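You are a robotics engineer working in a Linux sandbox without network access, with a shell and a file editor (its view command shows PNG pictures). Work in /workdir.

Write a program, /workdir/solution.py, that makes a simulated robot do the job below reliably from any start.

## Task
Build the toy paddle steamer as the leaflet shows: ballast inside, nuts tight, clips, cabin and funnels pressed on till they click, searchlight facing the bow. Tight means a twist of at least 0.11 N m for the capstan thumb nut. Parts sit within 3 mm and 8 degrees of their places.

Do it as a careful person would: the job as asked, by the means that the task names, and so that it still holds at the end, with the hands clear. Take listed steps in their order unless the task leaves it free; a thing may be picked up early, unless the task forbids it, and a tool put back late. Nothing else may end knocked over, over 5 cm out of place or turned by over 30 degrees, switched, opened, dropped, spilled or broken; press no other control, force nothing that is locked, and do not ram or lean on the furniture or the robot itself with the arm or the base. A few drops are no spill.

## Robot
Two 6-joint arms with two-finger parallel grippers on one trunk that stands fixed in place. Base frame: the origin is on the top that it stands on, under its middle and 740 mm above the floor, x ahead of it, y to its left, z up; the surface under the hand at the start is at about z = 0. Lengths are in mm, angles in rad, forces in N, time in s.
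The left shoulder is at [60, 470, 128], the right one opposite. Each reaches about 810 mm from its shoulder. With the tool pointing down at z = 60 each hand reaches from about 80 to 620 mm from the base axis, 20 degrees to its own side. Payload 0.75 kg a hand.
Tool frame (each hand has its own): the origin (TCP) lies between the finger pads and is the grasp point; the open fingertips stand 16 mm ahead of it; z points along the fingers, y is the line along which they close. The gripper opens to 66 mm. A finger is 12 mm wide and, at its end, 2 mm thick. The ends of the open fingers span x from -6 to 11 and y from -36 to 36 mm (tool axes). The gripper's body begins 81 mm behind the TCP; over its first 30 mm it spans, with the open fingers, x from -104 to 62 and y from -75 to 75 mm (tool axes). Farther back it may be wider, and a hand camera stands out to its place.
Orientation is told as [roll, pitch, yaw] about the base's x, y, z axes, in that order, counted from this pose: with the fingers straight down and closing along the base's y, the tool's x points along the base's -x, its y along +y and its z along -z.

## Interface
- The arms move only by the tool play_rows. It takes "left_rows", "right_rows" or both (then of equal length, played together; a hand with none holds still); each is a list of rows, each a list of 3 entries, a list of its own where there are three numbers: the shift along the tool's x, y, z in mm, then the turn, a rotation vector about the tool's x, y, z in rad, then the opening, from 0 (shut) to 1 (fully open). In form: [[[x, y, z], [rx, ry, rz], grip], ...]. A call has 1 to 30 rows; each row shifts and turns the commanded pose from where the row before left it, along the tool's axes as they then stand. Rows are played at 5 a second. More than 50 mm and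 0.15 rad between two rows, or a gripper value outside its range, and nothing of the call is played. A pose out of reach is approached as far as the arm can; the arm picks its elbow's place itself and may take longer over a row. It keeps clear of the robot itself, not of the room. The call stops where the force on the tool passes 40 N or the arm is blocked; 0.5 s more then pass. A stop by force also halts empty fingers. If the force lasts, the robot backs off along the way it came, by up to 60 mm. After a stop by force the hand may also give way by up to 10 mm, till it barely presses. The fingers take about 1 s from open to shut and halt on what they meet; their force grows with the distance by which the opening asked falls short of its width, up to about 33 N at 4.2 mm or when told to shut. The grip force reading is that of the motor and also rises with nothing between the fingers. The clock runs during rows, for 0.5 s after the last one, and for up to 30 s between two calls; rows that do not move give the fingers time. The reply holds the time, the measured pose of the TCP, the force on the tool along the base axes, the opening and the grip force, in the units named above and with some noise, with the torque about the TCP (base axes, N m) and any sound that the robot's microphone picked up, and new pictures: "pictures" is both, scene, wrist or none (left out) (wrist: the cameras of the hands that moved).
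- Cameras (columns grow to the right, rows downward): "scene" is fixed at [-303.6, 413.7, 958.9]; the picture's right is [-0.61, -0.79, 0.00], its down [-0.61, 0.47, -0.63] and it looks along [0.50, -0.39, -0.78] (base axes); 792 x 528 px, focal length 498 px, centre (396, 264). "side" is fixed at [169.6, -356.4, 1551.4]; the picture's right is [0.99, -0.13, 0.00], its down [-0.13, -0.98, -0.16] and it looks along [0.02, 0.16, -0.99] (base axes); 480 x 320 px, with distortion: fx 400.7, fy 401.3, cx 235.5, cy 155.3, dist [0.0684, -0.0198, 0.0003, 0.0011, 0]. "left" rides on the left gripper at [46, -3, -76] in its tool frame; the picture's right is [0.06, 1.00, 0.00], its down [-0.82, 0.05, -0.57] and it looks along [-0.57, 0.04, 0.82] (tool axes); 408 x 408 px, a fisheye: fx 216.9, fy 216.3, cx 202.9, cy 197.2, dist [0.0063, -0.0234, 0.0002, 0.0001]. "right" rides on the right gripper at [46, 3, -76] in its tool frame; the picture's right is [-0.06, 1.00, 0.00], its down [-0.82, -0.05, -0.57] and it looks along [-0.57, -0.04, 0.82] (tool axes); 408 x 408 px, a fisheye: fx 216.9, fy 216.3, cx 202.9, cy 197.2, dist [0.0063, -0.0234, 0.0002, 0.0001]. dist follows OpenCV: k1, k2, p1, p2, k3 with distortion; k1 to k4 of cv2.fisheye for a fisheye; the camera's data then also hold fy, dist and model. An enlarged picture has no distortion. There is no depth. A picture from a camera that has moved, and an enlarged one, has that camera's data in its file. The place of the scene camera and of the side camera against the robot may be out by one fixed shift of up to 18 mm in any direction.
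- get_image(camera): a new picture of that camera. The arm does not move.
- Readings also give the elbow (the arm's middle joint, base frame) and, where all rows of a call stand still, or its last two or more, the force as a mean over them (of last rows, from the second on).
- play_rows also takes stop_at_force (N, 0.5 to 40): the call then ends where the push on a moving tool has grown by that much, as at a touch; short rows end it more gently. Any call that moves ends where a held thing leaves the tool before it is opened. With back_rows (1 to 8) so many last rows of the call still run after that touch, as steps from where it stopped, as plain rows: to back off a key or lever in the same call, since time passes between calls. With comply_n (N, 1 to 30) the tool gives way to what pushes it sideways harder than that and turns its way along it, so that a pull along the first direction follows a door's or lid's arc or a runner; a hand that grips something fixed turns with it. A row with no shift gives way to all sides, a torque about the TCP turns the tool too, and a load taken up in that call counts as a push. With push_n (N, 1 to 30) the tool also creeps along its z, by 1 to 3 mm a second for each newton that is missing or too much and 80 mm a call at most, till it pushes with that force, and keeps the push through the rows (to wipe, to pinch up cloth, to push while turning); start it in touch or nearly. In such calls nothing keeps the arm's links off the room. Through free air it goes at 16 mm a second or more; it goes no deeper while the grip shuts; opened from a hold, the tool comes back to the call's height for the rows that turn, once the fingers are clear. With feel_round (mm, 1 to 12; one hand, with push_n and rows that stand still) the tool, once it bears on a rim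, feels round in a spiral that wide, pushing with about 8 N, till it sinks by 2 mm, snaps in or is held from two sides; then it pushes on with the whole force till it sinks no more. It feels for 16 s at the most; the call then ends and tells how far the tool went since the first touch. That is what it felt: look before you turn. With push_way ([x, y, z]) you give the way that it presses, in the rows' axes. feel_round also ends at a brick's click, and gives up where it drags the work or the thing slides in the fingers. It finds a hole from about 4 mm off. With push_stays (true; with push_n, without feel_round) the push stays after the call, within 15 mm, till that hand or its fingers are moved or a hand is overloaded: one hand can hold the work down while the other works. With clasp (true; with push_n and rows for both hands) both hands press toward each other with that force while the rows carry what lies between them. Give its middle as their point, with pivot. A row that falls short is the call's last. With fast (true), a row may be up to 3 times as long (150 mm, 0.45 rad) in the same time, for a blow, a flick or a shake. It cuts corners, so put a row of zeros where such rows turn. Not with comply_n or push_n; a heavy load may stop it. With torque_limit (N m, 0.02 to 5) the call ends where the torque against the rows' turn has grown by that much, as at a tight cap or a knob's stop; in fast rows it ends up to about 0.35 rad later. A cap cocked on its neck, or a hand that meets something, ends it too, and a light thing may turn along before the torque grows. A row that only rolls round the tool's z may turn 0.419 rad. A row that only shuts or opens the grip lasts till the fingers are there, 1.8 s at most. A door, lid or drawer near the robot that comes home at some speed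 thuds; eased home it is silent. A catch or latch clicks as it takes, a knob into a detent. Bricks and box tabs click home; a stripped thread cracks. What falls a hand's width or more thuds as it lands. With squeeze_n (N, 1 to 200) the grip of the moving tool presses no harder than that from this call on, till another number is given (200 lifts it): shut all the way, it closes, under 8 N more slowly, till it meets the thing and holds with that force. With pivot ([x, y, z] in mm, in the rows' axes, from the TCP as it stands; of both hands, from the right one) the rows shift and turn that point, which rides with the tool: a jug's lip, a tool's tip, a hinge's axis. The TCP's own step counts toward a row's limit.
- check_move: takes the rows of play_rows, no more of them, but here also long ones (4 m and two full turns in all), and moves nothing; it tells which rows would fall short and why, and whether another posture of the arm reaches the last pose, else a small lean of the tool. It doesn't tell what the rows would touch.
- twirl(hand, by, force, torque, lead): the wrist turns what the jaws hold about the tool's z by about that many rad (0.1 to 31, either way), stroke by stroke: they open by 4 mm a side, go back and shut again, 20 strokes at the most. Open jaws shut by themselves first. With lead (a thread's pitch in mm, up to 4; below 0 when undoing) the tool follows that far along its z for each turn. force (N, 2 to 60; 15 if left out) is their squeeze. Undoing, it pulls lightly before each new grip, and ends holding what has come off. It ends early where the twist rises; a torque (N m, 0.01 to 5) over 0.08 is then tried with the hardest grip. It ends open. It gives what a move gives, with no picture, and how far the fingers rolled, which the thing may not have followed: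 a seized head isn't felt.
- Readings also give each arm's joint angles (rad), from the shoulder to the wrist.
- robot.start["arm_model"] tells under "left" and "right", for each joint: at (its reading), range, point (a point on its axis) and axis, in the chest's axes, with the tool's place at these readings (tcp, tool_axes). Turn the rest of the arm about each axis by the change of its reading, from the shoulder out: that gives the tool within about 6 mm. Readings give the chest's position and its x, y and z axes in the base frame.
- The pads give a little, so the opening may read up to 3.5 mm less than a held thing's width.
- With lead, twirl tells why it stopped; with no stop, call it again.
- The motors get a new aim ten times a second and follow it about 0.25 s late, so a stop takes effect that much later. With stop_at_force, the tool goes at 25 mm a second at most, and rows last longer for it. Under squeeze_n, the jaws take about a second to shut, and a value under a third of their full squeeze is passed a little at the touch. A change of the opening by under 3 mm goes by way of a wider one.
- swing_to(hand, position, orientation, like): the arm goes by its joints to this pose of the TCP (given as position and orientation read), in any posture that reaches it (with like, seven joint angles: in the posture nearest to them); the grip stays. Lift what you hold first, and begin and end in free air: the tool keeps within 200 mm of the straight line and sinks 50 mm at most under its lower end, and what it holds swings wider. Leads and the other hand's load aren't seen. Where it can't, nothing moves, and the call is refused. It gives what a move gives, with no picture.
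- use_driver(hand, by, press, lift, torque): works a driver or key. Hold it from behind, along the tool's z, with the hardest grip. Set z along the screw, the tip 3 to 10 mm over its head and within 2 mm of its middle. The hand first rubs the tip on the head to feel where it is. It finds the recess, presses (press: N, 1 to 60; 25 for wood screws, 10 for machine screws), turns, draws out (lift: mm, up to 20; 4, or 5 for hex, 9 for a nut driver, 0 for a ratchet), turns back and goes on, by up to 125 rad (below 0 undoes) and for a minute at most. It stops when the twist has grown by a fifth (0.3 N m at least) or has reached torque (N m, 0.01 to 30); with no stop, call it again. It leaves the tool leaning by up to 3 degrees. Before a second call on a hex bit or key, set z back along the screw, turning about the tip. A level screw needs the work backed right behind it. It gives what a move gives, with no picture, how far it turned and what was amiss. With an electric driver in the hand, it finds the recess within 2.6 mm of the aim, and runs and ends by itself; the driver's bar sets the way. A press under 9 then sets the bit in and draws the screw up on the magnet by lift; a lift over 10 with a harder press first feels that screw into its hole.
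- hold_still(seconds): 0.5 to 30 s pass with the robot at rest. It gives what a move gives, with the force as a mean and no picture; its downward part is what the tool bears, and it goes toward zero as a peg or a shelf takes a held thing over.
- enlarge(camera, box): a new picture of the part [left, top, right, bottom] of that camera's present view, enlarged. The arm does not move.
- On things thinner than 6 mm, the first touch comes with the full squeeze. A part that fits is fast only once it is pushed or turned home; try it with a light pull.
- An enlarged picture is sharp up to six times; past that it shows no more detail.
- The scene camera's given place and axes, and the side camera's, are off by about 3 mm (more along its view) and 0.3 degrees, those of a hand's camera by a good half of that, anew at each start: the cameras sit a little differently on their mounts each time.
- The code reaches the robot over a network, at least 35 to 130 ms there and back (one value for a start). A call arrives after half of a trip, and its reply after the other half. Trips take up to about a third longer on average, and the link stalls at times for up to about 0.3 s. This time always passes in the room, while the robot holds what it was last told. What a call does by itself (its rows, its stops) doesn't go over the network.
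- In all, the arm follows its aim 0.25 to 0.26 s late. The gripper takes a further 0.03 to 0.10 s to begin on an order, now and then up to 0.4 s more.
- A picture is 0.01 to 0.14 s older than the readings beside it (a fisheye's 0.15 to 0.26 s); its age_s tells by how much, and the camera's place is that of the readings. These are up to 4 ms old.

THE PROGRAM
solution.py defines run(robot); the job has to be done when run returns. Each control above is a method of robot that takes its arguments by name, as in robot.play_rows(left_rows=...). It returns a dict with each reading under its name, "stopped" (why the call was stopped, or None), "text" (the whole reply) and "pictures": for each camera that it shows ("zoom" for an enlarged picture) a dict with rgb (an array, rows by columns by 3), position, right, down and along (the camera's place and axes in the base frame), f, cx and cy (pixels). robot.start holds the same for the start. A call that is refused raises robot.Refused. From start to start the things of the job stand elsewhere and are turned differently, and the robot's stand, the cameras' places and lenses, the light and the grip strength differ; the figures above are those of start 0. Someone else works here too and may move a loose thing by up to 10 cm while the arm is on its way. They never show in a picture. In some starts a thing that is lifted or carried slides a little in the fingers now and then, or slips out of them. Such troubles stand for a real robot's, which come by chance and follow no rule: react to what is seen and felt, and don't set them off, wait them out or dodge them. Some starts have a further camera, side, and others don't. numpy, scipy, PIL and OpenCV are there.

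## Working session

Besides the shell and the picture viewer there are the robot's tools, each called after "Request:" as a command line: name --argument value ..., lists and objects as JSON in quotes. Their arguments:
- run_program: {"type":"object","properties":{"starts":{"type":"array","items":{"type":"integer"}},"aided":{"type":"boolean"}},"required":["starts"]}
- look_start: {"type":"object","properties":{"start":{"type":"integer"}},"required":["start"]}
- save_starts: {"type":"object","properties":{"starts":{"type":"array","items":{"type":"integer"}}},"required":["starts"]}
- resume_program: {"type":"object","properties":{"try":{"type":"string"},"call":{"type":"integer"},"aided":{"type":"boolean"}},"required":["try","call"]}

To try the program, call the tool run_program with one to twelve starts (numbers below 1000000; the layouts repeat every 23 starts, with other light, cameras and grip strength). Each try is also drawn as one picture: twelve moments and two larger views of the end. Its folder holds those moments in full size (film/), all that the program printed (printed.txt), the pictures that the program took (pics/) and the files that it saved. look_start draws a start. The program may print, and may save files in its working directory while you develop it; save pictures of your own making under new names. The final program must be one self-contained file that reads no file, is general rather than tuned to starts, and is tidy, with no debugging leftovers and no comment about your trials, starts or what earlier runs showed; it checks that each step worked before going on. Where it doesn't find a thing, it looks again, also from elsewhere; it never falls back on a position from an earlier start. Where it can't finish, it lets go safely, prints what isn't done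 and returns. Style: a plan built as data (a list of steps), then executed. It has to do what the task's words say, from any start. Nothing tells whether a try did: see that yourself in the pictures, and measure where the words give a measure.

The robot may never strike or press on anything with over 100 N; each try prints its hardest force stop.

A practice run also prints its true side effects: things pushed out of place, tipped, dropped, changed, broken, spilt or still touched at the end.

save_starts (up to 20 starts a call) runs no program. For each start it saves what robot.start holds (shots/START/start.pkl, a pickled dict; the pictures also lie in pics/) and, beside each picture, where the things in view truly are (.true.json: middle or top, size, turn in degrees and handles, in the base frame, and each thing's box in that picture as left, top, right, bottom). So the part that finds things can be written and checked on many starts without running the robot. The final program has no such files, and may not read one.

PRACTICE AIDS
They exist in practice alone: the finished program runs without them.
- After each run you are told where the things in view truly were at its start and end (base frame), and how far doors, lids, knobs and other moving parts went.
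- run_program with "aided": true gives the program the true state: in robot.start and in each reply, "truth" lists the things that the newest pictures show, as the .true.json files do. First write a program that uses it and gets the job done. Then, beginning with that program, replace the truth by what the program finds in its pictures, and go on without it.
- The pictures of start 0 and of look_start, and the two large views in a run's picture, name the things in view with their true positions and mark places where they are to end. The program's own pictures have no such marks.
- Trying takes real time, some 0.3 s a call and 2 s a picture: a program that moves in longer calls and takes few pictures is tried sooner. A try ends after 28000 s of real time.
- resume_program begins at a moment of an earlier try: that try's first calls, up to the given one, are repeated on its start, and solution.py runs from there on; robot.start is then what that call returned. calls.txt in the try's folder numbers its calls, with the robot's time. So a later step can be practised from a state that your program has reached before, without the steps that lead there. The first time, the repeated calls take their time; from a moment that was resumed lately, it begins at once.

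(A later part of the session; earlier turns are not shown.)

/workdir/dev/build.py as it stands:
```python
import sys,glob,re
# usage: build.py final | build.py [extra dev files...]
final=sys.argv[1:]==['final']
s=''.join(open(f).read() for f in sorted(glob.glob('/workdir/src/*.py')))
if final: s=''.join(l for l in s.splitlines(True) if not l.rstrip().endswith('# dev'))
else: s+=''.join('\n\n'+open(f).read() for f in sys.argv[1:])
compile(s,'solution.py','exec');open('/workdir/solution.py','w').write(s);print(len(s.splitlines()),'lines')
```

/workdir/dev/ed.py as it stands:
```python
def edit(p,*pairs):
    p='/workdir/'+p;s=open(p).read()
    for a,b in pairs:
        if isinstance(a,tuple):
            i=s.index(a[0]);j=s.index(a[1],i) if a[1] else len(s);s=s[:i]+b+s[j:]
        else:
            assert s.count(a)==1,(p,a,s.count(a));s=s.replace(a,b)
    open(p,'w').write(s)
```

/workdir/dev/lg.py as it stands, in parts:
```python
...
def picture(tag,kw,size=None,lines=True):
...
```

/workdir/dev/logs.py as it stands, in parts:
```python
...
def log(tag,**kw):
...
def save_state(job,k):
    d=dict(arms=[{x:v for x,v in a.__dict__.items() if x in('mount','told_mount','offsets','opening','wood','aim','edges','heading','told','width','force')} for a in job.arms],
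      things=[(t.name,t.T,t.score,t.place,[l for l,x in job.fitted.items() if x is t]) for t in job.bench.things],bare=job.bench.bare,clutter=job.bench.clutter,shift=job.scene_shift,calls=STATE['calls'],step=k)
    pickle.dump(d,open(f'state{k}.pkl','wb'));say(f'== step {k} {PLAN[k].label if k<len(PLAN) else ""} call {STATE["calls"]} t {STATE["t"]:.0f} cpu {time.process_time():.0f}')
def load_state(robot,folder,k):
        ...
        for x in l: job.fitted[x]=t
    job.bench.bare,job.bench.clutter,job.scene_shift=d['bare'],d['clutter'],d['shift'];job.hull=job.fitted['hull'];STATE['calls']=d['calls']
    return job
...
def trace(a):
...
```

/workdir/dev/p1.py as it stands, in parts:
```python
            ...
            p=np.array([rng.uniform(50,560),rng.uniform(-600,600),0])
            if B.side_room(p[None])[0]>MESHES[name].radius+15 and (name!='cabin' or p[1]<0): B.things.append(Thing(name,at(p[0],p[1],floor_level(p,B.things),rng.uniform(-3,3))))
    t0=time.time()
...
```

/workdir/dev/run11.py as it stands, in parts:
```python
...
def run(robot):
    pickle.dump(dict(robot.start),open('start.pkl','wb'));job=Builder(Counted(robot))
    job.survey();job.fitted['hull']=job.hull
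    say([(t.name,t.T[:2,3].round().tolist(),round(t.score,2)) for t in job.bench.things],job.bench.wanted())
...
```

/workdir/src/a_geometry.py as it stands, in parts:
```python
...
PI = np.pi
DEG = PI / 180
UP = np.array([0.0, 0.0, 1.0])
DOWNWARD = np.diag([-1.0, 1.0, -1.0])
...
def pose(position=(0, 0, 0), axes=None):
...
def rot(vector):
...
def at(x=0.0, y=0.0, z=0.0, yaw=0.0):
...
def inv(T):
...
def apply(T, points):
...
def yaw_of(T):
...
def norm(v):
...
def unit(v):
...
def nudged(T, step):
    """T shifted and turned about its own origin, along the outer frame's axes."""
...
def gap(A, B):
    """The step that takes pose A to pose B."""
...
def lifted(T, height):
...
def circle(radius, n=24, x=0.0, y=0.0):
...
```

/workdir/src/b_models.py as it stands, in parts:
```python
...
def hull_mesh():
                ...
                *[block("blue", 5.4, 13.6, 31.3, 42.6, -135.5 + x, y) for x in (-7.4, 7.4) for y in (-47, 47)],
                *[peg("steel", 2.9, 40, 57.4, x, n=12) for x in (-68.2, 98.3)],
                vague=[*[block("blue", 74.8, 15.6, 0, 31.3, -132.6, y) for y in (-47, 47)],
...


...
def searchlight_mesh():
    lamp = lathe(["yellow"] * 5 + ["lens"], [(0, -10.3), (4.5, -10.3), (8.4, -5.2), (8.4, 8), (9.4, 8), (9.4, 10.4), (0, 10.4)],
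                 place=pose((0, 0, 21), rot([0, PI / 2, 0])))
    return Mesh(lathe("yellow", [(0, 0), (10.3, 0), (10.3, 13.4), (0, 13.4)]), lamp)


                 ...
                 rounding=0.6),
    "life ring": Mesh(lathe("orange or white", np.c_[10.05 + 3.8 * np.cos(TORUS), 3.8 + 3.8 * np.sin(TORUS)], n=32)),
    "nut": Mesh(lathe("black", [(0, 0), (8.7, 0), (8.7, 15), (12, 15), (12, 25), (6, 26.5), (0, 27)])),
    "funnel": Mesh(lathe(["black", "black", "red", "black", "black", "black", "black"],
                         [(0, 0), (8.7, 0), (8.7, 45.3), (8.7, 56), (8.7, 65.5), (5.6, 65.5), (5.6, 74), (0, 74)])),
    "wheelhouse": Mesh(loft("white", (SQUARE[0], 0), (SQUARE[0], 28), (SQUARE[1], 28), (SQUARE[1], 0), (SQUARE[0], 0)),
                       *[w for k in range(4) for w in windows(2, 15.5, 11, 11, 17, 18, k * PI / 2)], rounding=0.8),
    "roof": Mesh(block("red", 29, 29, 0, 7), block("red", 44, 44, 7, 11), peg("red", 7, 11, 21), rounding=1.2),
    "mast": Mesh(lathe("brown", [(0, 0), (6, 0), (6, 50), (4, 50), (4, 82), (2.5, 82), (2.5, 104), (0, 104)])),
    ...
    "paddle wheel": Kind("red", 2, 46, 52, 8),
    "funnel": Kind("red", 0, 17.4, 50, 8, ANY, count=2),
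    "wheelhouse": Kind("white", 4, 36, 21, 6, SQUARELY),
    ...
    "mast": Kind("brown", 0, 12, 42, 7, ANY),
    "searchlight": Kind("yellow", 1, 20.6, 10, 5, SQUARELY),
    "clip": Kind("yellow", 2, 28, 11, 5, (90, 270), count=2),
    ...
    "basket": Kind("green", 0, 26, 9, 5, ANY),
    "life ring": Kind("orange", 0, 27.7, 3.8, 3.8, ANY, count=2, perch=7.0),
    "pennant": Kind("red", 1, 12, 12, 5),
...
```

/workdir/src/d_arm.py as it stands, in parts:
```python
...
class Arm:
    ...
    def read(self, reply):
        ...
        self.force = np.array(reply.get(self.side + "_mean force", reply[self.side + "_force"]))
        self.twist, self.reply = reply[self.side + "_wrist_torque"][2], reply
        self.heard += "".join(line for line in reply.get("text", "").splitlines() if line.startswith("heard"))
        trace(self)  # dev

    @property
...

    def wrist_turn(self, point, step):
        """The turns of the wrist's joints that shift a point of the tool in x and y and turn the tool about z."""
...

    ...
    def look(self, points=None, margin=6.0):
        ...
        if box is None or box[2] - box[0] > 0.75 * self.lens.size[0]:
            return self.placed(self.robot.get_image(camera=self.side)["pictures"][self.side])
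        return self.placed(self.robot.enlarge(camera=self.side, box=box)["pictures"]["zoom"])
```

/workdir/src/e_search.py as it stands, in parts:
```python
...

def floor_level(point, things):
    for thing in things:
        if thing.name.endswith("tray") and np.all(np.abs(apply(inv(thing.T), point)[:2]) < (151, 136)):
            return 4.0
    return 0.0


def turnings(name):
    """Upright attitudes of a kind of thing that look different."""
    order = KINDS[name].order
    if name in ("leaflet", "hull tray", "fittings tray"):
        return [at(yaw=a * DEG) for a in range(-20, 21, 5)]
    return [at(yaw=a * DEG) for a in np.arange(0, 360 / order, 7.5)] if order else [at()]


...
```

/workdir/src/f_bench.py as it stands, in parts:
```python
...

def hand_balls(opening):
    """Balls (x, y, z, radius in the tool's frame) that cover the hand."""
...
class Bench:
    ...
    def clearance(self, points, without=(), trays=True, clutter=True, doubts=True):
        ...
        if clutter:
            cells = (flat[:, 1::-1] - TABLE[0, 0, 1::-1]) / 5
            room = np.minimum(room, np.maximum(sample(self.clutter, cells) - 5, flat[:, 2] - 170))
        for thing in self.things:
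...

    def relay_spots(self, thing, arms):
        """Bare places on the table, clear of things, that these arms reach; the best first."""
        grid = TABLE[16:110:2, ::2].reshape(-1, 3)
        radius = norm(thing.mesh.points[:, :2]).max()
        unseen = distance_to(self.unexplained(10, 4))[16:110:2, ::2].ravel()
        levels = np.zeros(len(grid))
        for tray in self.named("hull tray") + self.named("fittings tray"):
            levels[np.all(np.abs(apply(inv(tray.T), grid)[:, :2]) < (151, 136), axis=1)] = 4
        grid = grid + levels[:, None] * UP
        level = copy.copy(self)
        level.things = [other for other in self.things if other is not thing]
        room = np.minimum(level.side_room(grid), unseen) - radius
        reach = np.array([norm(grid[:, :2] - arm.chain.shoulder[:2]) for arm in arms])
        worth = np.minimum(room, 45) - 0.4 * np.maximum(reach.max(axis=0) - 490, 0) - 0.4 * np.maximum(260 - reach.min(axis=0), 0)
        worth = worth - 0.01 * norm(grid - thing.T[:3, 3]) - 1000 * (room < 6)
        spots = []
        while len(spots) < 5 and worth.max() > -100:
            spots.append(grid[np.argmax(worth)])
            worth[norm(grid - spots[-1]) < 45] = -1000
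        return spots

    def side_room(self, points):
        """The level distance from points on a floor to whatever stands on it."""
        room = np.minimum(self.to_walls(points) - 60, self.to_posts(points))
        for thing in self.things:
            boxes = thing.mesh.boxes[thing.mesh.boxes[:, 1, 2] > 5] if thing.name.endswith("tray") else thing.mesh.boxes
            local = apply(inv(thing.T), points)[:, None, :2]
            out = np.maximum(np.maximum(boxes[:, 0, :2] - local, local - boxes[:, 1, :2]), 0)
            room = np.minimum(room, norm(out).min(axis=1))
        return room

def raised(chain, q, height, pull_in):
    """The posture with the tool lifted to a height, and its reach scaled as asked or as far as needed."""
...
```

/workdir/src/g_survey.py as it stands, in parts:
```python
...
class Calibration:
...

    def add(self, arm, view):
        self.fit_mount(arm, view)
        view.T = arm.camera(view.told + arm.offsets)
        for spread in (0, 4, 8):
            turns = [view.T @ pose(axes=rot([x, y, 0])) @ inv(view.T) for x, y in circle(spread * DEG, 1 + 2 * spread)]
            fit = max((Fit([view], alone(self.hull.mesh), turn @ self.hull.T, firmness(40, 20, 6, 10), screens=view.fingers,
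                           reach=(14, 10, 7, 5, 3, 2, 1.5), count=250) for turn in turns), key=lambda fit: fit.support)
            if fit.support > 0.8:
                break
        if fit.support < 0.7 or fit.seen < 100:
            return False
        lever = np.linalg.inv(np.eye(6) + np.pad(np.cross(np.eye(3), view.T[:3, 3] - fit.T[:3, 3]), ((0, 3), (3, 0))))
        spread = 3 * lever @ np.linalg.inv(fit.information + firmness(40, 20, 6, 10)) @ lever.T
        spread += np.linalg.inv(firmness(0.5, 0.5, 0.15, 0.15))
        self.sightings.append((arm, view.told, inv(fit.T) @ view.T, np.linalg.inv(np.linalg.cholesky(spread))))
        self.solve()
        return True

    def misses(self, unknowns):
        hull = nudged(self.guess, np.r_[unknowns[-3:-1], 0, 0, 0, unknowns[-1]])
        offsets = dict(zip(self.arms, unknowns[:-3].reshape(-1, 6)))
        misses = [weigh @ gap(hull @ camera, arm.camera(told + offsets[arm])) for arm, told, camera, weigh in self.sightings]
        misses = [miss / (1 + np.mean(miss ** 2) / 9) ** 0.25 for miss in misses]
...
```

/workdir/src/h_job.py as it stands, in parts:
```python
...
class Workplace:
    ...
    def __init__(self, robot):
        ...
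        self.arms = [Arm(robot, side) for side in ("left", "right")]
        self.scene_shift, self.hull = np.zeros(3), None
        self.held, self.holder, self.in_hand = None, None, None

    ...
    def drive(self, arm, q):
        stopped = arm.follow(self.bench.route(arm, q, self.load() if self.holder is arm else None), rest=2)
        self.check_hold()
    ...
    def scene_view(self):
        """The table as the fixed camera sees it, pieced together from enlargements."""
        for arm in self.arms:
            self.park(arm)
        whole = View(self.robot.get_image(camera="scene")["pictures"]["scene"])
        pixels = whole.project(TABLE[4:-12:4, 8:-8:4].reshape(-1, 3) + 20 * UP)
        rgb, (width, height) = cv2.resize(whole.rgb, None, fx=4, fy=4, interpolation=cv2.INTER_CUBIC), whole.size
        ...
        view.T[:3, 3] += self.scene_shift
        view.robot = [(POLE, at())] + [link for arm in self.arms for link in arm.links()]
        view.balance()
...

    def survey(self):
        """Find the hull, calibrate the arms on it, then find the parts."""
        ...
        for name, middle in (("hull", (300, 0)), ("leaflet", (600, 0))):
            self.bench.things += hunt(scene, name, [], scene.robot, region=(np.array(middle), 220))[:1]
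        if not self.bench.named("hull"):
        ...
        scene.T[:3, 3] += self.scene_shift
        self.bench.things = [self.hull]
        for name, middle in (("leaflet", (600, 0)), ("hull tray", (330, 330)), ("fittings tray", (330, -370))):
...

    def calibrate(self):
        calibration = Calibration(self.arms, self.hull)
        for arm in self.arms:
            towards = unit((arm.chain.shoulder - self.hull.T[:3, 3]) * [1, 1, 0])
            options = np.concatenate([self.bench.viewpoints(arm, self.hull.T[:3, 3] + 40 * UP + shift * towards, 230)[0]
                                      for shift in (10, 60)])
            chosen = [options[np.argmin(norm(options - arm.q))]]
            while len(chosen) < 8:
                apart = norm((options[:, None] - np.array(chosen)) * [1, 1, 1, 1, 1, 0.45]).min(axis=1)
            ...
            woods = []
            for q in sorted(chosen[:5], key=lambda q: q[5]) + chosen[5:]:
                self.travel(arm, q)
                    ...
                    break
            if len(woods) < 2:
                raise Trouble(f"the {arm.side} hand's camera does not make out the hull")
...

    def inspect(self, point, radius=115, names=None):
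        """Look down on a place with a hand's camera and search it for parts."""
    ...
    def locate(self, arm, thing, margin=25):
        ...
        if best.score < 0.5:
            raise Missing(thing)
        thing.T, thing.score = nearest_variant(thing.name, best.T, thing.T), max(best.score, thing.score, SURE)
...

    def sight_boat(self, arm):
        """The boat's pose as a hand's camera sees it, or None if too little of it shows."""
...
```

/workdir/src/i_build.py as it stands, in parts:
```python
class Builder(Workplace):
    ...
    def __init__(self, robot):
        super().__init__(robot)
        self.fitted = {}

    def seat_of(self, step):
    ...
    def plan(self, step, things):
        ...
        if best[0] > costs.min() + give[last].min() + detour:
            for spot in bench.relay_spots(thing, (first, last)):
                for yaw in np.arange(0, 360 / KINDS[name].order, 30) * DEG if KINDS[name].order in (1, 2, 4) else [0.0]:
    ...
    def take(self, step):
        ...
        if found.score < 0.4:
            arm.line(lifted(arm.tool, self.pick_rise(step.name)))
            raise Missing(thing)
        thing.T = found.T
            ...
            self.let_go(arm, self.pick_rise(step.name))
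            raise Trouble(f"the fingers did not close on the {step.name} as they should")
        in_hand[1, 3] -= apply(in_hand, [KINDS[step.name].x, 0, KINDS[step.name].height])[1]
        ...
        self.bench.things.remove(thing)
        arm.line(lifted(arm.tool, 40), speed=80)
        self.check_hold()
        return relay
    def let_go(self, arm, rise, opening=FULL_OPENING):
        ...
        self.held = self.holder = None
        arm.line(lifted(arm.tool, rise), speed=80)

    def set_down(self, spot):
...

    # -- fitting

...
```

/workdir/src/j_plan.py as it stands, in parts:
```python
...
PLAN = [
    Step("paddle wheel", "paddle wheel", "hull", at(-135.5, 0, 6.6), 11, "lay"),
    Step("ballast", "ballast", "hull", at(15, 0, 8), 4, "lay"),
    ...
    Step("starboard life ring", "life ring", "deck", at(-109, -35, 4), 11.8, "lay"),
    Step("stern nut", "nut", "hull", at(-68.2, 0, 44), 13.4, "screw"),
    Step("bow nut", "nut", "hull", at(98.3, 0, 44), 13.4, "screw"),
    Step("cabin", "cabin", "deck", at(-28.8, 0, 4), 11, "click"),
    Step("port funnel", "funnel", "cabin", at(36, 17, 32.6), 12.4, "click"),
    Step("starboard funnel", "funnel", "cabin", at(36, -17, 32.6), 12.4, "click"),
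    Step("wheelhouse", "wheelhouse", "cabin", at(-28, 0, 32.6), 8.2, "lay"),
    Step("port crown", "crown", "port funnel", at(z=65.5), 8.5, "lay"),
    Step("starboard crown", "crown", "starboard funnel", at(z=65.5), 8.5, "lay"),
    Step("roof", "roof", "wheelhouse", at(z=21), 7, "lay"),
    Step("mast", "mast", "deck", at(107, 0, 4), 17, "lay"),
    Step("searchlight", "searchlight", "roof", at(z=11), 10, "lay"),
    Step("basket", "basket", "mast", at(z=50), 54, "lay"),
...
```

View /workdir/pics/m.png

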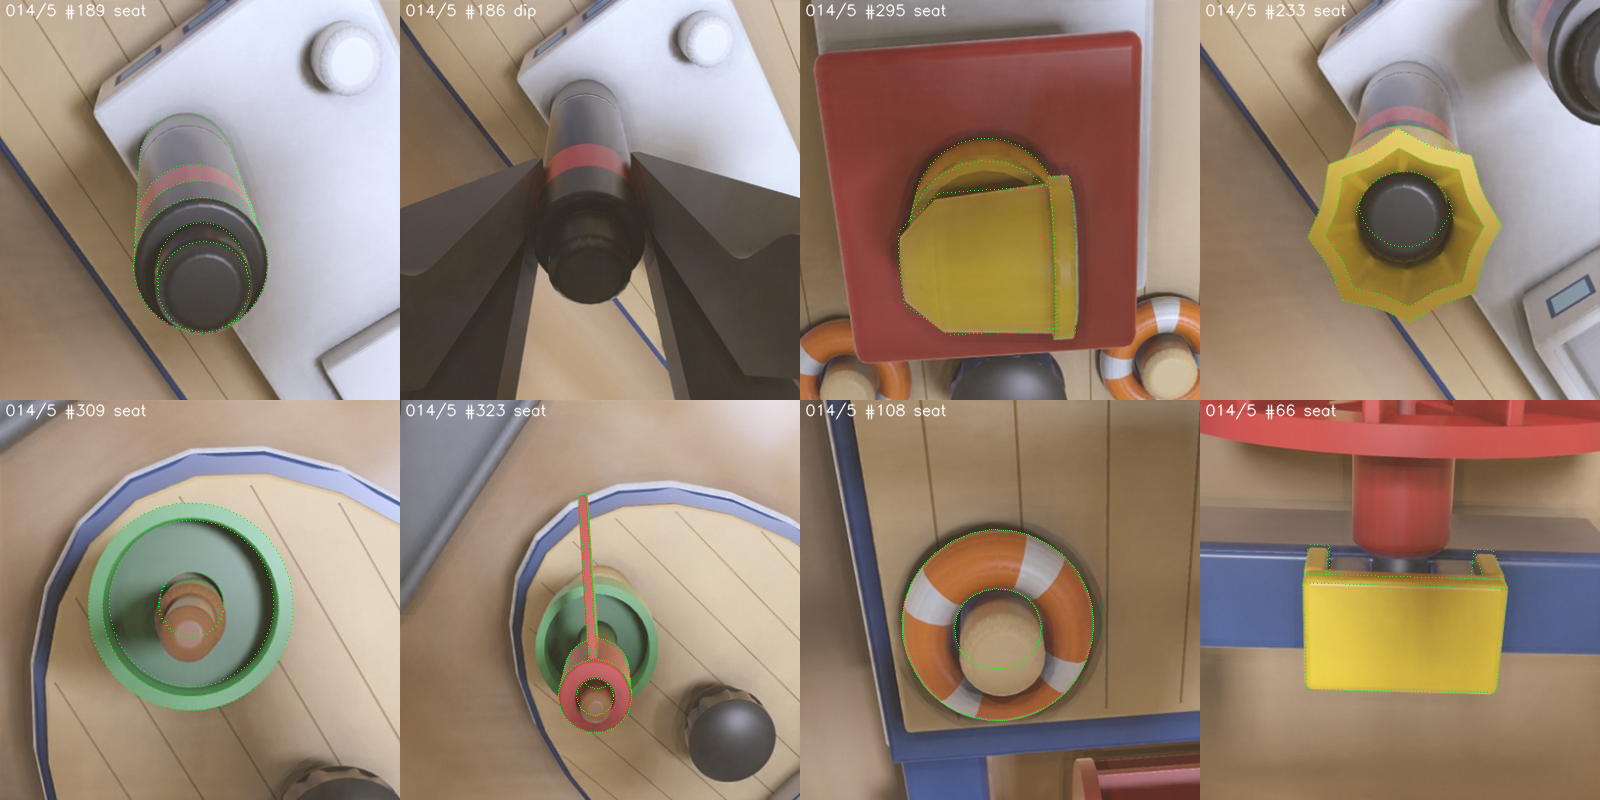

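```bash
cd /workdir && cat > /tmp/e1.py <<'EOF'
exec(open('/workdir/dev/ed.py').read())
edit('src/b_models.py',
 ('[(0, 0), (8.7, 0), (8.7, 45.3), (8.7, 56), (8.7, 65.5), (5.6, 65.5), (5.6, 74), (0, 74)]','[(0, 0), (9, 0), (9, 46), (9, 56), (9, 66), (5.8, 66), (5.8, 75), (0, 75)]'),
 ('10.05 + 3.8 * np.cos','10.2 + 3.8 * np.cos'),
 ('Kind("red", 0, 17.4, 50','Kind("red", 0, 18, 50'),('Kind("orange", 0, 27.7,','Kind("orange", 0, 28,'),
 ('block("red", 29, 29, 0, 7), block("red", 44, 44, 7, 11), peg("red", 7, 11, 21)','block("red", 29, 29, 0, 6), block("red", 44, 44, 6, 11), peg("red", 7, 11, 21)'),
 ('(10.3, 0), (10.3, 13.4), (0, 13.4)','(10.5, 0), (10.5, 13.4), (0, 13.4)'),
 ('[(0, -10.3), (4.5, -10.3), (8.4, -5.2), (8.4, 8), (9.4, 8), (9.4, 10.4), (0, 10.4)]','[(0, -10.5), (4.6, -10.5), (8.6, -5.3), (8.6, 8.2), (9.6, 8.2), (9.6, 10.6), (0, 10.6)]'),
 ('Kind("yellow", 1, 20.6,','Kind("yellow", 1, 21,'),
 ('peg("steel", 2.9, 40, 57.4, x, n=12)','peg("steel", 2.9, 40, 57.6, x, n=12)'))
edit('src/d_arm.py',
 ('''        self.twist, self.reply = reply[self.side + "_wrist_torque"][2], reply
        self.heard += "".join(line for line in reply.get("text", "").splitlines() if line.startswith("heard"))
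        trace(self)  # dev
''','''        self.twist, self.reply = -self.told_pose(reply)[:3, 2] @ reply[self.side + "_wrist_torque"], reply
        self.listen(reply)
        trace(self)  # dev

    def listen(self, reply):
        self.heard += "".join(line for line in reply.get("text", "").splitlines() if line.startswith("heard"))
        return reply
'''),
 ('''self.placed(self.robot.get_image(camera=self.side)["pictures"][self.side])''','''self.placed(self.listen(self.robot.get_image(camera=self.side))["pictures"][self.side])'''),
 ('''self.placed(self.robot.enlarge(camera=self.side, box=box)["pictures"]["zoom"])''','''self.placed(self.listen(self.robot.enlarge(camera=self.side, box=box))["pictures"]["zoom"])'''),
 ('''    def wrist_turn(self''','''    def rise(self, height):
        """Go straight up, or by the shoulder where the arm cannot."""
        try:
            self.line(lifted(self.tool, height), speed=80)
        except Trouble:
            self.dip(self.tool[:3, 3], -height)

    def wrist_turn(self'''))
edit('src/e_search.py',
 (('def floor_level','def turnings'),'''def floor_level(point, things):
    """The height of the tray, or of the part of the boat, that is under a point."""
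    levels = [0.0]
    for thing in things:
        local, (low, high) = apply(inv(thing.T), point), np.swapaxes(thing.mesh.boxes, 0, 1)
        if thing.name.endswith("tray") and np.all(np.abs(local[:2]) < (151, 136)):
            levels.append(4.0)
        elif thing.place is not None:
            under = np.all((low[:, :2] < local[:2]) & (local[:2] < high[:, :2]), axis=1) & (high[:, 2] < local[2] + 8)
            levels.extend(thing.T[2, 3] + high[under, 2])
    return max(levels)


'''))
edit('src/f_bench.py',
 ('''def hand_balls(''','''def on_map(values, points):
    """A map of the table, read at some points."""
    return sample(values.astype(np.float32), (points[..., 1::-1] - TABLE[0, 0, 1::-1]) / 5)


def hand_balls('''),
 ('''            cells = (flat[:, 1::-1] - TABLE[0, 0, 1::-1]) / 5
            room = np.minimum(room, np.maximum(sample(self.clutter, cells) - 5, flat[:, 2] - 170))''',
  '''            room = np.minimum(room, np.maximum(on_map(self.clutter, flat) - 5, flat[:, 2] - 170))'''),
 (('    def relay_spots','def raised'),'''    def relay_spots(self, thing, arms):
        """Bare places that these arms reach, the best first; for each, the poses in which the thing has room there."""
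        floor = np.minimum(self.side_room(TABLE, thing), distance_to(self.unexplained(10, 4)))
        grid, order = TABLE[16:110:2, ::2].reshape(-1, 3), KINDS[thing.name].order
        yaws = np.arange(0, 360 / order, 30) * DEG if order in (1, 2, 4) else np.zeros(1)
        rim = thing.mesh.points[np.argmax(thing.mesh.points[:, :2] @ circle(1, 16).T, axis=0)]
        footprint = np.r_[rim, (rim + np.roll(rim, 1, axis=0)) / 2, thing.mesh.spots[:50]]
        room = np.array([on_map(floor, grid[:, None] + apply(at(yaw=yaw), footprint)).min(axis=1) for yaw in yaws])
        reach = np.array([norm(grid[:, :2] - arm.chain.shoulder[:2]) for arm in arms])
        worth = np.minimum(room.max(axis=0), 45) - 0.4 * np.maximum(reach.max(axis=0) - 490, 0) - 0.4 * np.maximum(260 - reach.min(axis=0), 0)
        worth = worth - 0.01 * norm(grid - thing.T[:3, 3]) - 1000 * (room.max(axis=0) < 6)
        for _ in range(6):
            best = np.argmax(worth)
            if worth[best] > -100:
                yield [at(*grid[best, :2], floor_level(grid[best], self.things), yaw) for yaw in yaws[room[:, best] >= 6]]
            worth[norm(grid - grid[best]) < 45] = -1000

    def side_room(self, points, without):
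        """The level distance from points on a floor to whatever stands on it."""
        room = np.minimum(self.to_walls(points) - 40, self.to_posts(points))
        for thing in self.things:
            boxes = thing.mesh.boxes[thing.mesh.boxes[:, 1, 2] > 5] if thing.name.endswith("tray") else thing.mesh.boxes
            local = apply(inv(thing.T), points)[..., None, :2]
            if thing is not without:
                room = np.minimum(room, norm(np.maximum(np.maximum(boxes[:, 0, :2] - local, local - boxes[:, 1, :2]), 0)).min(axis=-1))
        return room


'''))
edit('src/g_survey.py',
 (('    def add(self','        lever ='),'''    def add(self, arm, view):
        """Take in a picture of the hull, if the hull shows clearly in it."""
        self.fit_mount(arm, view)
        view.T = arm.camera(view.told + arm.offsets)
        view.balance()
        rated = []
        for spread in (0, 4, 8):
            for x, y in circle(spread * DEG, 1 + 2 * spread):
                start = view.T @ pose(axes=rot([x, y, 0])) @ inv(view.T) @ self.hull.T
                fit = Fit([view], alone(self.hull.mesh), start, firmness(40, 20, 6, 10), screens=view.fingers,
                          reach=(14, 10, 7, 5, 3, 2, 1.5), count=250)
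                paint, share = paint_match(view, self.hull.mesh, fit.T, view.fingers)
                rated.append((min(fit.support, paint + 0.2) * (share > 0.3 and fit.seen >= 100), fit))
            score, fit = max(rated, key=lambda item: item[0])
            if score > 0.8:
                break
        log("sighting", score=score, support=fit.support, paint=paint_match(view, self.hull.mesh, fit.T, view.fingers), spread=spread)  # dev
        if score < 0.7:
            return False
'''),
 ('''        self.solve()
        return True
''','''        self.solve()
        if np.any(np.abs(arm.offsets) > 4 * OFFSET_SPREAD):
            self.sightings.pop()
            self.solve()
            return False
        return True
'''))
edit('src/h_job.py',
 ('''        stopped = arm.follow(self.bench.route''','''        if arm.chain.room(q) < -0.05:
            raise Trouble("a pose is out of reach")
        stopped = arm.follow(self.bench.route'''),
 ('''        view.robot = [(POLE''','''        view.fingers = [(POLE'''),
 (('    def survey(self)','        self.bench.things = [self.hull]'),'''    def spot_hull(self, scene):
        """The bare hull's pose as the fixed camera sees it."""
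        for hull in hunt(scene, "hull", [], scene.fingers, (np.array([300, 0]), 260)):
            return Fit([scene.crop(hull.middle, 210).shrunk(1.5)], alone(hull.mesh), hull.T, firmness(20, 12, 0.3, 3),
                       screens=scene.fingers, reach=(8, 5, 3, 2, 1.5)).T
        raise Trouble("the hull is not in sight")

    def survey(self):
        """Find the hull and calibrate the arms on it, anew if it was moved meanwhile; then find the parts."""
        scene = self.scene_view()
        seen = self.spot_hull(scene)
        self.bench.things = [self.hull] + hunt(scene, "leaflet", [], scene.fingers, (np.array([600, 0]), 220))[:1]
        for _ in range(3):
            self.hull.T, before = levelled(seen, 0), seen
            calibrated = self.calibrate()
            scene = self.scene_view()
            seen = self.spot_hull(scene)
            log("hull", moved=gap(before, seen), calibrated=calibrated)  # dev
            if calibrated and norm(gap(before, seen)[:2]) < 4 and abs(gap(before, seen)[5]) < DEG:
                break
        else:
            raise Trouble("the hands' cameras do not make out the hull")
        self.scene_shift = self.hull.T[:3, 3] - seen[:3, 3]
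        scene.T[:3, 3] += self.scene_shift
'''),
 ('''self.scene_shift, self.hull = np.zeros(3), None
''','''self.scene_shift, self.hull = np.zeros(3), Thing("hull", at())
        self.hull.place = at()
'''),
 ('''        for arm in self.arms:
            towards =''','''        for arm in self.arms:
            arm.offsets = np.zeros(6)
        for arm in self.arms:
            towards ='''),
 (('            options = np.concatenate([self.bench.viewpoints','            while len(chosen)'),'''            options, leans = (np.concatenate(v) for v in zip(*[
                self.bench.viewpoints(arm, self.hull.T[:3, 3] + 40 * UP + shift * towards, 230) for shift in (10, 60)]))
            chosen = [options[np.argmin(norm(options - arm.q) + 5 * leans)]]
'''),
 ('sorted(chosen[:5], key=lambda q: q[5]) + chosen[5:]','chosen[:1] + sorted(chosen[1:5], key=lambda q: q[5]) + chosen[5:]'),
 ('''    def calibrate(self):
''','''    def calibrate(self):
        """Look at the hull from varied postures of each arm. Returns whether enough of the pictures were of use."""
'''),
 (('            if len(woods) < 2','    def inspect'),'''            if len(woods) < 3:
                return False
            arm.wood = np.median(woods, axis=0)
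        return True

'''),
 (('    def sight_boat',None),'''    def match_boat(self, view, T, reach=(5, 3, 2, 1.2, 0.8)):
        """Fit the boat, as far as it is built, to a picture: how well it is borne out, and its pose."""
        aboard = [thing for thing in self.bench.things if thing.place is not None]
        base = [(thing.mesh, thing.place) for thing in aboard if thing.name in ("hull", "deck", "cabin")]
        screens = [(thing.mesh, T @ thing.place) for thing in aboard if thing.name not in ("hull", "deck", "cabin")]
        screens += view.fingers + self.held_body() + self.bench.screens(aboard)
        fit = Fit([view], base, T, firmness(8, 2, 0.35, 2), levelled(T, 0), screens, reach, 600)
        return fit.support * min(fit.seen / 60, 1.0), fit.T

    def see_boat(self, arm):
        """Follow the boat, which slides easily, with a hand's camera. Returns whether it was made out."""
        view = arm.look()
        best, T = self.match_boat(view, self.hull.T)
        for shift, turn in ((6, 3 * DEG), (14, 7 * DEG)):
            if best < 0.7:
                tried = [self.match_boat(view, self.hull.T @ at(x, y, 0, yaw)) for x, y in circle(shift, 6) for yaw in (-turn, 0, turn)]
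                best, T = max([(best, T)] + [(support - 0.08, T) for support, T in tried], key=lambda item: item[0])
        log("boat", view=view, T=T, support=best, moved=gap(self.hull.T, T), things=[t for t in self.bench.things if t.place is not None])  # dev
        if best > 0.5:
            self.move_boat(T)
        return best > 0.5

    def find_boat(self):
        """Search for the boat with the fixed camera."""
        scene = self.scene_view()
        guesses = [self.hull] + hunt(scene, "hull", [], scene.fingers, (self.hull.middle, 160))
        best, T = max((self.match_boat(scene.crop(guess.middle, 210).shrunk(1.5), guess.T, (8, 5, 3, 2, 1.5)) for guess in guesses),
                      key=lambda item: item[0])
        log("findboat", support=best, moved=gap(self.hull.T, T))  # dev
        if best < 0.45:
            raise Trouble("the boat is not in sight")
        self.move_boat(levelled(T, 0))

    def peek_at_boat(self, arm, over):
        """Measure the boat's pose from both sides of a tool pose from which the held part hides it."""
        sightings = []
        for side in (1, -1):
            for aside, rise in ((100, 5), (100, 30), (80, 45)):
                T = lifted(over, rise) @ at(y=side * aside)
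                q = arm.chain.solve(T)
                if arm.chain.room(q) > 0.05 and self.bench.margins(T, np.r_[hand_balls(FULL_OPENING), self.load()]).min() > 15:
                    self.travel(arm, q)
                    if self.see_boat(arm):
                        sightings.append(self.hull.T)
                    break
        if sightings:
            self.move_boat(nudged(sightings[0], gap(sightings[0], sightings[-1]) / 2))
        return bool(sightings)
'''))
s=open('/workdir/src/h_job.py').read().replace('scene.robot','scene.fingers');open('/workdir/src/h_job.py','w').write(s)
edit('src/i_build.py',
 ('''        self.fitted = {}
''','''        self.fitted = {"hull": self.hull}
'''),
 (('            for spot in bench.relay_spots','                    there ='),'''            for poses in bench.relay_spots(thing, (first, last)):
                for T in poses:
'''),
 ('''            arm.line(lifted(arm.tool, self.pick_rise(step.name)))
            raise Missing''','''            arm.rise(self.pick_rise(step.name))
            raise Missing'''),
 ('''            raise Trouble(f"the fingers did not close on the {step.name} as they should")''','''            raise Missing(thing)'''),
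 ('''        arm.line(lifted(arm.tool, 40), speed=80)
''','''        arm.rise(40)
'''),
 ('''        arm.line(lifted(arm.tool, rise), speed=80)
''','''        arm.rise(rise)
'''),
 (('    # -- fitting',None),'''    def put_aside(self):
        """Set the held part down on the nearest free place."""
        arm, tools = self.holder, variants(self.held.name) @ inv(self.in_hand)
        self.held.T = arm.tool @ self.in_hand
        spots = [T for poses in self.bench.relay_spots(self.held, [arm]) for T in poses]
        if not spots:
            raise Trouble(f"there is no free place for the {self.held.name}")
        costs = [self.bench.costs(arm, lifted(T, 2) @ tools, roomy_opening(self.held.name), 40).min() for T in spots]
        self.set_down(spots[np.argmin(costs)])

    # -- fitting

    def approach(self, step):
        """Carry the held part over its seat, wherever the boat now stands. Returns its pose where they will meet."""
        arm, rise = self.holder, step.depth + 25
        for _ in range(4):
            seat = self.seat_of(step)
            turn = self.best_seat(seat, rise)
            seen = step.name == "deck" and self.peek_at_boat(arm, lifted(seat @ turn, rise) @ inv(self.in_hand))
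            self.travel(arm, arm.chain.solve(lifted(self.seat_of(step) @ turn, rise) @ inv(self.in_hand)))
            if not (seen if step.name == "deck" else self.see_boat(arm)):
                self.find_boat()
            elif norm(gap(seat, self.seat_of(step))[:3]) < 10:
                return self.seat_of(step) @ turn @ at(z=step.depth), turn
        raise Trouble("the boat cannot be made out from above")

    def see_mouth(self, step, mouth, turn, spread):
        """Measure the held part and the one it goes on in one picture. Returns the better pose where they will meet."""
        arm, mesh = self.holder, self.held.mesh
        view = arm.look(np.r_[apply(arm.tool @ self.in_hand, mesh.points), apply(lifted(mouth, -step.depth), mesh.points)], 8)
        self.see_held(view)
        parents = [self.fitted[step.on]] + [self.fitted.get("deck")] * (step.finish == "screw")
        back = inv(parents[0].place @ step.seat @ turn @ at(z=step.depth))
        tilt = 2.5 if step.on == "mast" else 0.3
        fit = Fit([view], [(parent.mesh, back @ parent.place) for parent in parents], mouth, firmness(spread, 0.5, tilt, 0.7),
                  screens=view.fingers + self.held_body() + self.bench.screens(parents), reach=(2.5 * spread, 1.5, 1, 0.6, 0.4))
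        log("mouth", view=view, name=parents[0].name, T=fit.T @ back @ parents[0].place, support=fit.support, seen=fit.seen, moved=gap(mouth, fit.T), held=self.held_body()[0][1], hname=self.held.name)  # dev
        return fit.T if fit.support > 0.4 else mouth

    def trim(self, mouth):
        """Correct the wrist until the part, let down by the shoulder, would meet the mouth squarely."""
        arm = self.holder
        arm.relax()
        for _ in range(6):
            part = arm.tool @ self.in_hand
            miss = gap(part, mouth)
            miss[:3] += arm.way_down(part[:3, 3])[0] * miss[2]
            if norm(miss[:2]) < 0.4 and abs(miss[5]) * self.held.mesh.radius < 0.45:
                break
            arm.nudge(part[:3, 3], 0.85 * miss[[0, 1, 5]])
        log("trim", tries=_, miss=miss * [1, 1, 1, 57.3, 57.3, 57.3], above=part[2, 3] - mouth[2, 3])  # dev

    def sunk(self, mouth):
        """How far the held part has gone in."""
        self.check_hold()
        return mouth[2, 3] - (self.holder.tool @ self.in_hand)[2, 3]

    def clicked(self):
        return "snap" in self.holder.heard or "click" in self.holder.heard

    def enter(self, step, mouth):
        """Start the held part on its peg or in its hole. Returns whether it went in."""
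        arm, bite, hover = self.holder, min(step.depth, 8), max(-self.sunk(mouth), 0)
        point, play = mouth[:3, 3], min(2.5 / self.held.mesh.radius, 0.15)
        for action in (lambda: arm.dip(point + hover * UP, hover + bite + 2, hover + 2), lambda: arm.wiggle(point, play),
                       lambda: arm.press(point, 2.0) or arm.wiggle(point, play)):
            action()
            miss = gap(mouth, arm.tool @ self.in_hand)  # dev
            log("dip", name=step.name, miss=np.r_[miss[:3] @ levelled(arm.tool @ pose(axes=DOWNWARD))[:3, :3], miss[3:] / DEG], view=arm.look(apply(mouth, self.held.mesh.points), 10))  # dev
            if self.sunk(mouth) > bite / 2 or self.clicked() or step.name == "ballast":
                return True
        return False

    def push_home(self, step, mouth):
        """Bring the started part down to its seat. Returns whether it got there."""
        arm, left = self.holder, step.depth - self.sunk(mouth)
        if left > 4 and step.finish != "screw" and not self.clicked():
            arm.line(pose((arm.tool @ self.in_hand)[:3, 3] - left * UP, mouth[:3, :3]) @ inv(self.in_hand), speed=40, free=False)
        for newtons in (8, 14, 20, 26) if step.finish == "click" else (2, 4):
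            point = apply(arm.tool @ self.in_hand, [0, 0, KINDS[step.name].height])
            arm.press(point, 3 if self.clicked() else newtons)
            left = step.depth - self.sunk(mouth)
            log("press", newtons=newtons, left=left, force=arm.force, heard=arm.heard)  # dev
            if self.clicked() or step.finish == "screw" or (step.finish == "lay" and left < 3):
                return True
            if newtons > 8 or step.finish == "lay":
                arm.wiggle(point, min(1.0 / self.held.mesh.radius, 0.08))
        return self.clicked() or (step.finish == "lay" and self.sunk(mouth) > min(step.depth / 2, step.depth - 3))

    def fit(self, step):
        """Fit the held part, trying round about if it lands on a rim, and let go of it."""
        arm, thing = self.holder, self.held
        for x, y in SEARCH:
            mouth, turn = self.approach(step)
            mouth = self.see_mouth(step, mouth, turn, 1.5)
            arm.settle(lifted(levelled(mouth), 5) @ inv(self.in_hand), within=1.8)
            self.check_hold()
            mouth, arm.heard = levelled(self.see_mouth(step, mouth, turn, 0.8)), ""
            self.trim(pose(mouth[:3, 3] + levelled(arm.tool @ pose(axes=DOWNWARD))[:3, :3] @ [x, y, 0], mouth[:3, :3]))
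            if self.enter(step, mouth) and self.push_home(step, mouth):
                break
            arm.ease()
            arm.rise(self.sunk(mouth) + 20)
        else:
            raise Trouble(f"the {step.name} does not go on")
        place = self.fitted[step.on].place @ step.seat
        thing.place = nearest_variant(step.name, place @ turn, place)
        thing.T = self.hull.T @ thing.place
        self.bench.things.append(thing)
        self.fitted[step.label] = thing
        if step.finish == "screw":
            self.held = self.holder = None
        else:
            self.let_go(arm, self.pick_rise(step.name) - 15, roomy_opening(step.name))
        return arm

    # -- screwing

    def regrip(self, arm, nut, height, squeeze):
        """Open, turn the wrist back, and grip the nut squarely where it now stands, so high above its seat."""
        arm.ease()
        arm.grip(roomy_opening("nut"))
        self.move_boat(pose(np.r_[arm.tool[:2, 3] - nut.T[:2, 3], 0]) @ self.hull.T)
        arm.roll(-STROKE - arm.aim[5])
        self.see_boat(arm)
        guess = lifted(nut.T, height)
        view = arm.look(apply(guess, nut.mesh.points), 10)
        fit = max((Fit([view], alone(nut.mesh), guess @ at(x, y), firmness(3, 0.4, 0.3, 10), screens=view.fingers, reach=(2, 1.2, 0.8, 0.5))
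                   for x, y in np.r_[[[0, 0]], circle(2, 6)]), key=lambda fit: fit.support)
        log("nut", view=view, name="nut", T=fit.T, support=fit.support, moved=gap(guess, fit.T)[:3], tool=arm.tool)  # dev
        foot = (fit.T if fit.support > 0.6 else guess)[:3, 3]
        arm.settle(at(*foot, yaw_of(arm.tool @ pose(axes=DOWNWARD))) @ grasp_pose("nut", 0, 0), within=1.0)
        arm.grip(0, squeeze_n=squeeze)
        if abs(arm.width - KINDS["nut"].width + 1) > 4.5:
            raise Missing(nut)

    def screw_down(self, arm, nut):
        """Run a nut down in light strokes, which slip once it is seated; then tighten it, pressing the boat down."""
        idle, twists = [], []
        for stroke in range(LIGHT_STROKES):
            self.regrip(arm, nut, max(THREAD_LENGTH - stroke * STROKE / PI * PITCH, 0.5), 6)
            arm.dip(arm.tool[:3, 3], 1.0, rest=1)
            arm.roll(STROKE - arm.aim[5])
            idle.append(arm.twist)
            log("stroke", twist=arm.twist, z=arm.tool[2, 3], width=arm.width)  # dev
        friction = np.median(idle[:-2])
        for _ in range(6):
            self.regrip(arm, nut, 0.5, 24)
            arm.press(arm.tool[:3, 3], 10)
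            while arm.aim[5] < STROKE:
                arm.roll(0.08 if twists and twists[-1] > 0.06 else 0.2, rest=1)
                twists.append(arm.twist - friction)
                if len(twists) > 2 and np.mean(twists[-3:]) > TIGHT:
                    log("tight", friction=friction, twists=twists, z=arm.tool[2, 3], heard=arm.heard)  # dev
                    return
            log("loose", friction=friction, twists=twists, z=arm.tool[2, 3])  # dev
        raise Trouble("the nut does not get tight")

    def tighten(self, arm, nut):
        try:
            self.screw_down(arm, nut)
        finally:
            arm.ease()
            arm.grip(roomy_opening("nut"), squeeze_n=200)
            arm.rise(self.pick_rise("nut") - 15)

    # -- checking and carrying on

    def sight_seat(self, arm, thing):
        """Whether a fitted part shows at its place, and the thing that the picture shows there."""
        self.see_boat(arm)
        view = arm.look(apply(thing.T, thing.mesh.points), 12)
        screens = view.fingers + self.bench.screens([thing])
        fit = Fit([view], alone(thing.mesh), thing.T, firmness(2, 3, 3, 5), screens=screens, reach=(4, 2.5, 1.5, 1, 0.6))
        shift, turn = apply(fit.T, thing.mesh.middle) - thing.middle, gap(thing.T, fit.T)[3:]
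        sight = unit(thing.middle - view.T[:3, 3])
        paint, _ = paint_match(view, thing.mesh, fit.T, screens)
        log("seat", view=view, name=thing.name, T=fit.T, support=fit.support, paint=paint, across=norm(np.cross(shift, sight)), along=shift @ sight, turn=turn / DEG)  # dev
        shown = fit.support > 0.55 and paint > 0.3
        return (shown and norm(np.cross(shift, sight)) < 2.5 and abs(shift @ sight) < 8 and norm(turn) < 8 * DEG), fit.T

    def check_seat(self, arm, step):
        """See that the part sits, from a second side too if in doubt. If it does not, it counts as loose again."""
        thing = self.fitted[step.label]
        arm.grip(FULL_OPENING)
        seated, T = self.sight_seat(arm, thing)
        for _ in range(2):
            options, leans = self.bench.viewpoints(arm, thing.middle, 170, (0, 20, -20))
            if not seated and len(options):
                self.travel(arm, options[np.argmin(np.abs(np.abs(options[:, 5] - arm.q[5]) - 2) - leans)])
                seated, T = self.sight_seat(arm, thing)
        if not seated and step.finish == "lay":
            del self.fitted[step.label]
            thing.T, thing.place = T, None
            raise Trouble(f"the {step.label} does not sit")

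    def recover(self, step, trouble):
        """After a mishap, get back to empty hands and a known place of the part."""
        log("trouble", what=repr(trouble))  # dev
        if isinstance(trouble, Missing):
            self.bench.things.remove(trouble.thing)
            self.fitted.pop(step.label, None)
            self.find_again(step.name, trouble.thing.middle)
        elif self.held:
            arm = self.holder
            arm.ease()
            where = apply(arm.tool @ self.in_hand, self.held.mesh.middle)
            arm.rise(30)
            try:
                self.check_hold()
                self.put_aside()
            except Lost:
                self.let_go(arm, 20)
                self.find_again(step.name, where)
        else:
            for arm in self.arms:
                if arm.tool[2, 3] < 200:
                    arm.rise(30)

    def do(self, step):
        """Carry out a step of the plan, beginning anew after a mishap."""
        for _ in range(8):
            try:
                relay = self.take(step)
                if relay is not None:
                    self.set_down(relay)
                    continue
                arm = self.fit(step)
                if step.finish == "screw":
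                    self.tighten(arm, self.fitted[step.label])
                return self.check_seat(arm, step)
            except Trouble as trouble:
                if step.label in self.fitted and not isinstance(trouble, Missing):
                    raise
                self.recover(step, trouble)
        raise Trouble(f"the {step.label} cannot be brought to its place")
'''))
edit('src/j_plan.py',
 ('''x and y

''','''x and y
PITCH, THREAD_LENGTH = 1.0, 6.7   # mm that a nut sinks in a turn, and in all
STROKE, LIGHT_STROKES = 2.7, 8    # the wrist turns a nut from minus to plus this many rad, so many times
TIGHT = 0.16                      # N m; the leaflet asks for 0.11

'''),
 ('at(-135.5, 0, 6.6)','at(-135.5, 0, 7)'),('at(36, 17, 32.6), 12.4','at(36, 17, 34), 12'),('at(36, -17, 32.6), 12.4','at(36, -17, 34), 12'),
 ('at(-28, 0, 32.6), 8.2','at(-28, 0, 34), 8'),('"port funnel", at(z=65.5), 8.5','"port funnel", at(z=66), 9'),('"starboard funnel", at(z=65.5), 8.5','"starboard funnel", at(z=66), 9'),
 ('at(z=21), 7,','at(z=22), 6,'),('at(z=11), 10, "lay"','at(z=11), 10, "click"'),
 ('at(-68.2, 0, 44), 13.4','at(-68.2, 0, 44), 13.6'),('at(98.3, 0, 44), 13.4','at(98.3, 0, 44), 13.6'))
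edit('dev/run11.py',("job.survey();job.fitted['hull']=job.hull","job.survey()"))
edit('dev/logs.py',("clutter=job.bench.clutter,","clutter=job.bench.clutter,walls=job.bench.walls,"),("job.hull=job.fitted['hull'];","job.hull=job.fitted['hull'];job.bench.walls=d.get('walls',job.bench.walls);"))
edit('dev/p1.py',("B.side_room(p[None])[0]","B.side_room(p[None],None)[0]"))
EOF
python3 /tmp/e1.py && python3 dev/build.py dev/logs.py dev/run11.py && python3 dev/p1.py 7 8 10 13
```

```text
2251 lines
7 [255. -77.] 80 5s paddl:l10/40 balla:l1 clip:r4/20 clip:r8/40 deck:l29/-30 life :r0 life :r0 nut:r0 nut:r0 cabin:r0 funne:r0 funne:r0 wheel:r3/20 crown:r0 crown:r0 roof:r0 mast:r1/-10 searc:r26/-40 baske:r2/-20 penna:r8> penna:l0
8 [ 318. -130.] -156 5s paddl:r0 balla:l9> balla:r1 clip:l9/10> clip:r0 clip:l5/-30 deck:l38/20> deck:r0 life :r0 life :r0 nut:r0 nut:l8> nut:r0 cabin:r0 funne:r0 funne:r0 wheel:r0 crown:r0 crown:r1/-10 roof:r0 mast:r0 searc:r2/20 baske:r0 penna:r2/20
10 [311. -31.] 84 5s paddl:l8/40 balla:r3/-20 clip:r5/30 clip:l8> clip:r0 deck:l23/10 life :r0 life :r0 nut:l8> nut:r0 nut:l2 cabin:r0 funne:r1/-10 funne:r1/-10 wheel:r5/-30 crown:r1/-10 crown:r1/10 roof:r28/30 mast:r13/50 searc:r0 baske:r10> baske:l0 penna:r10/30
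13 [334.  94.] 1 5s paddl:l0 balla:l1 clip:l14/10 clip:l363 FAIL deck:l0 life :r3/20 life :r1/10 nut:l0 nut:l0 cabin:r10/20> cabin:l0 funne:r8/-40 funne:r5/-30 wheel:r3/20 crown:r8> crown:l0 crown:r10> crown:l0 roof:r8> roof:l0 mast:r13/50 searc:r5/-30 baske:l2/-20 penna:l2/-20
```

```bash
cd /workdir && tar czf bak/src_021.tgz src dev
```

```text
(no output)
```

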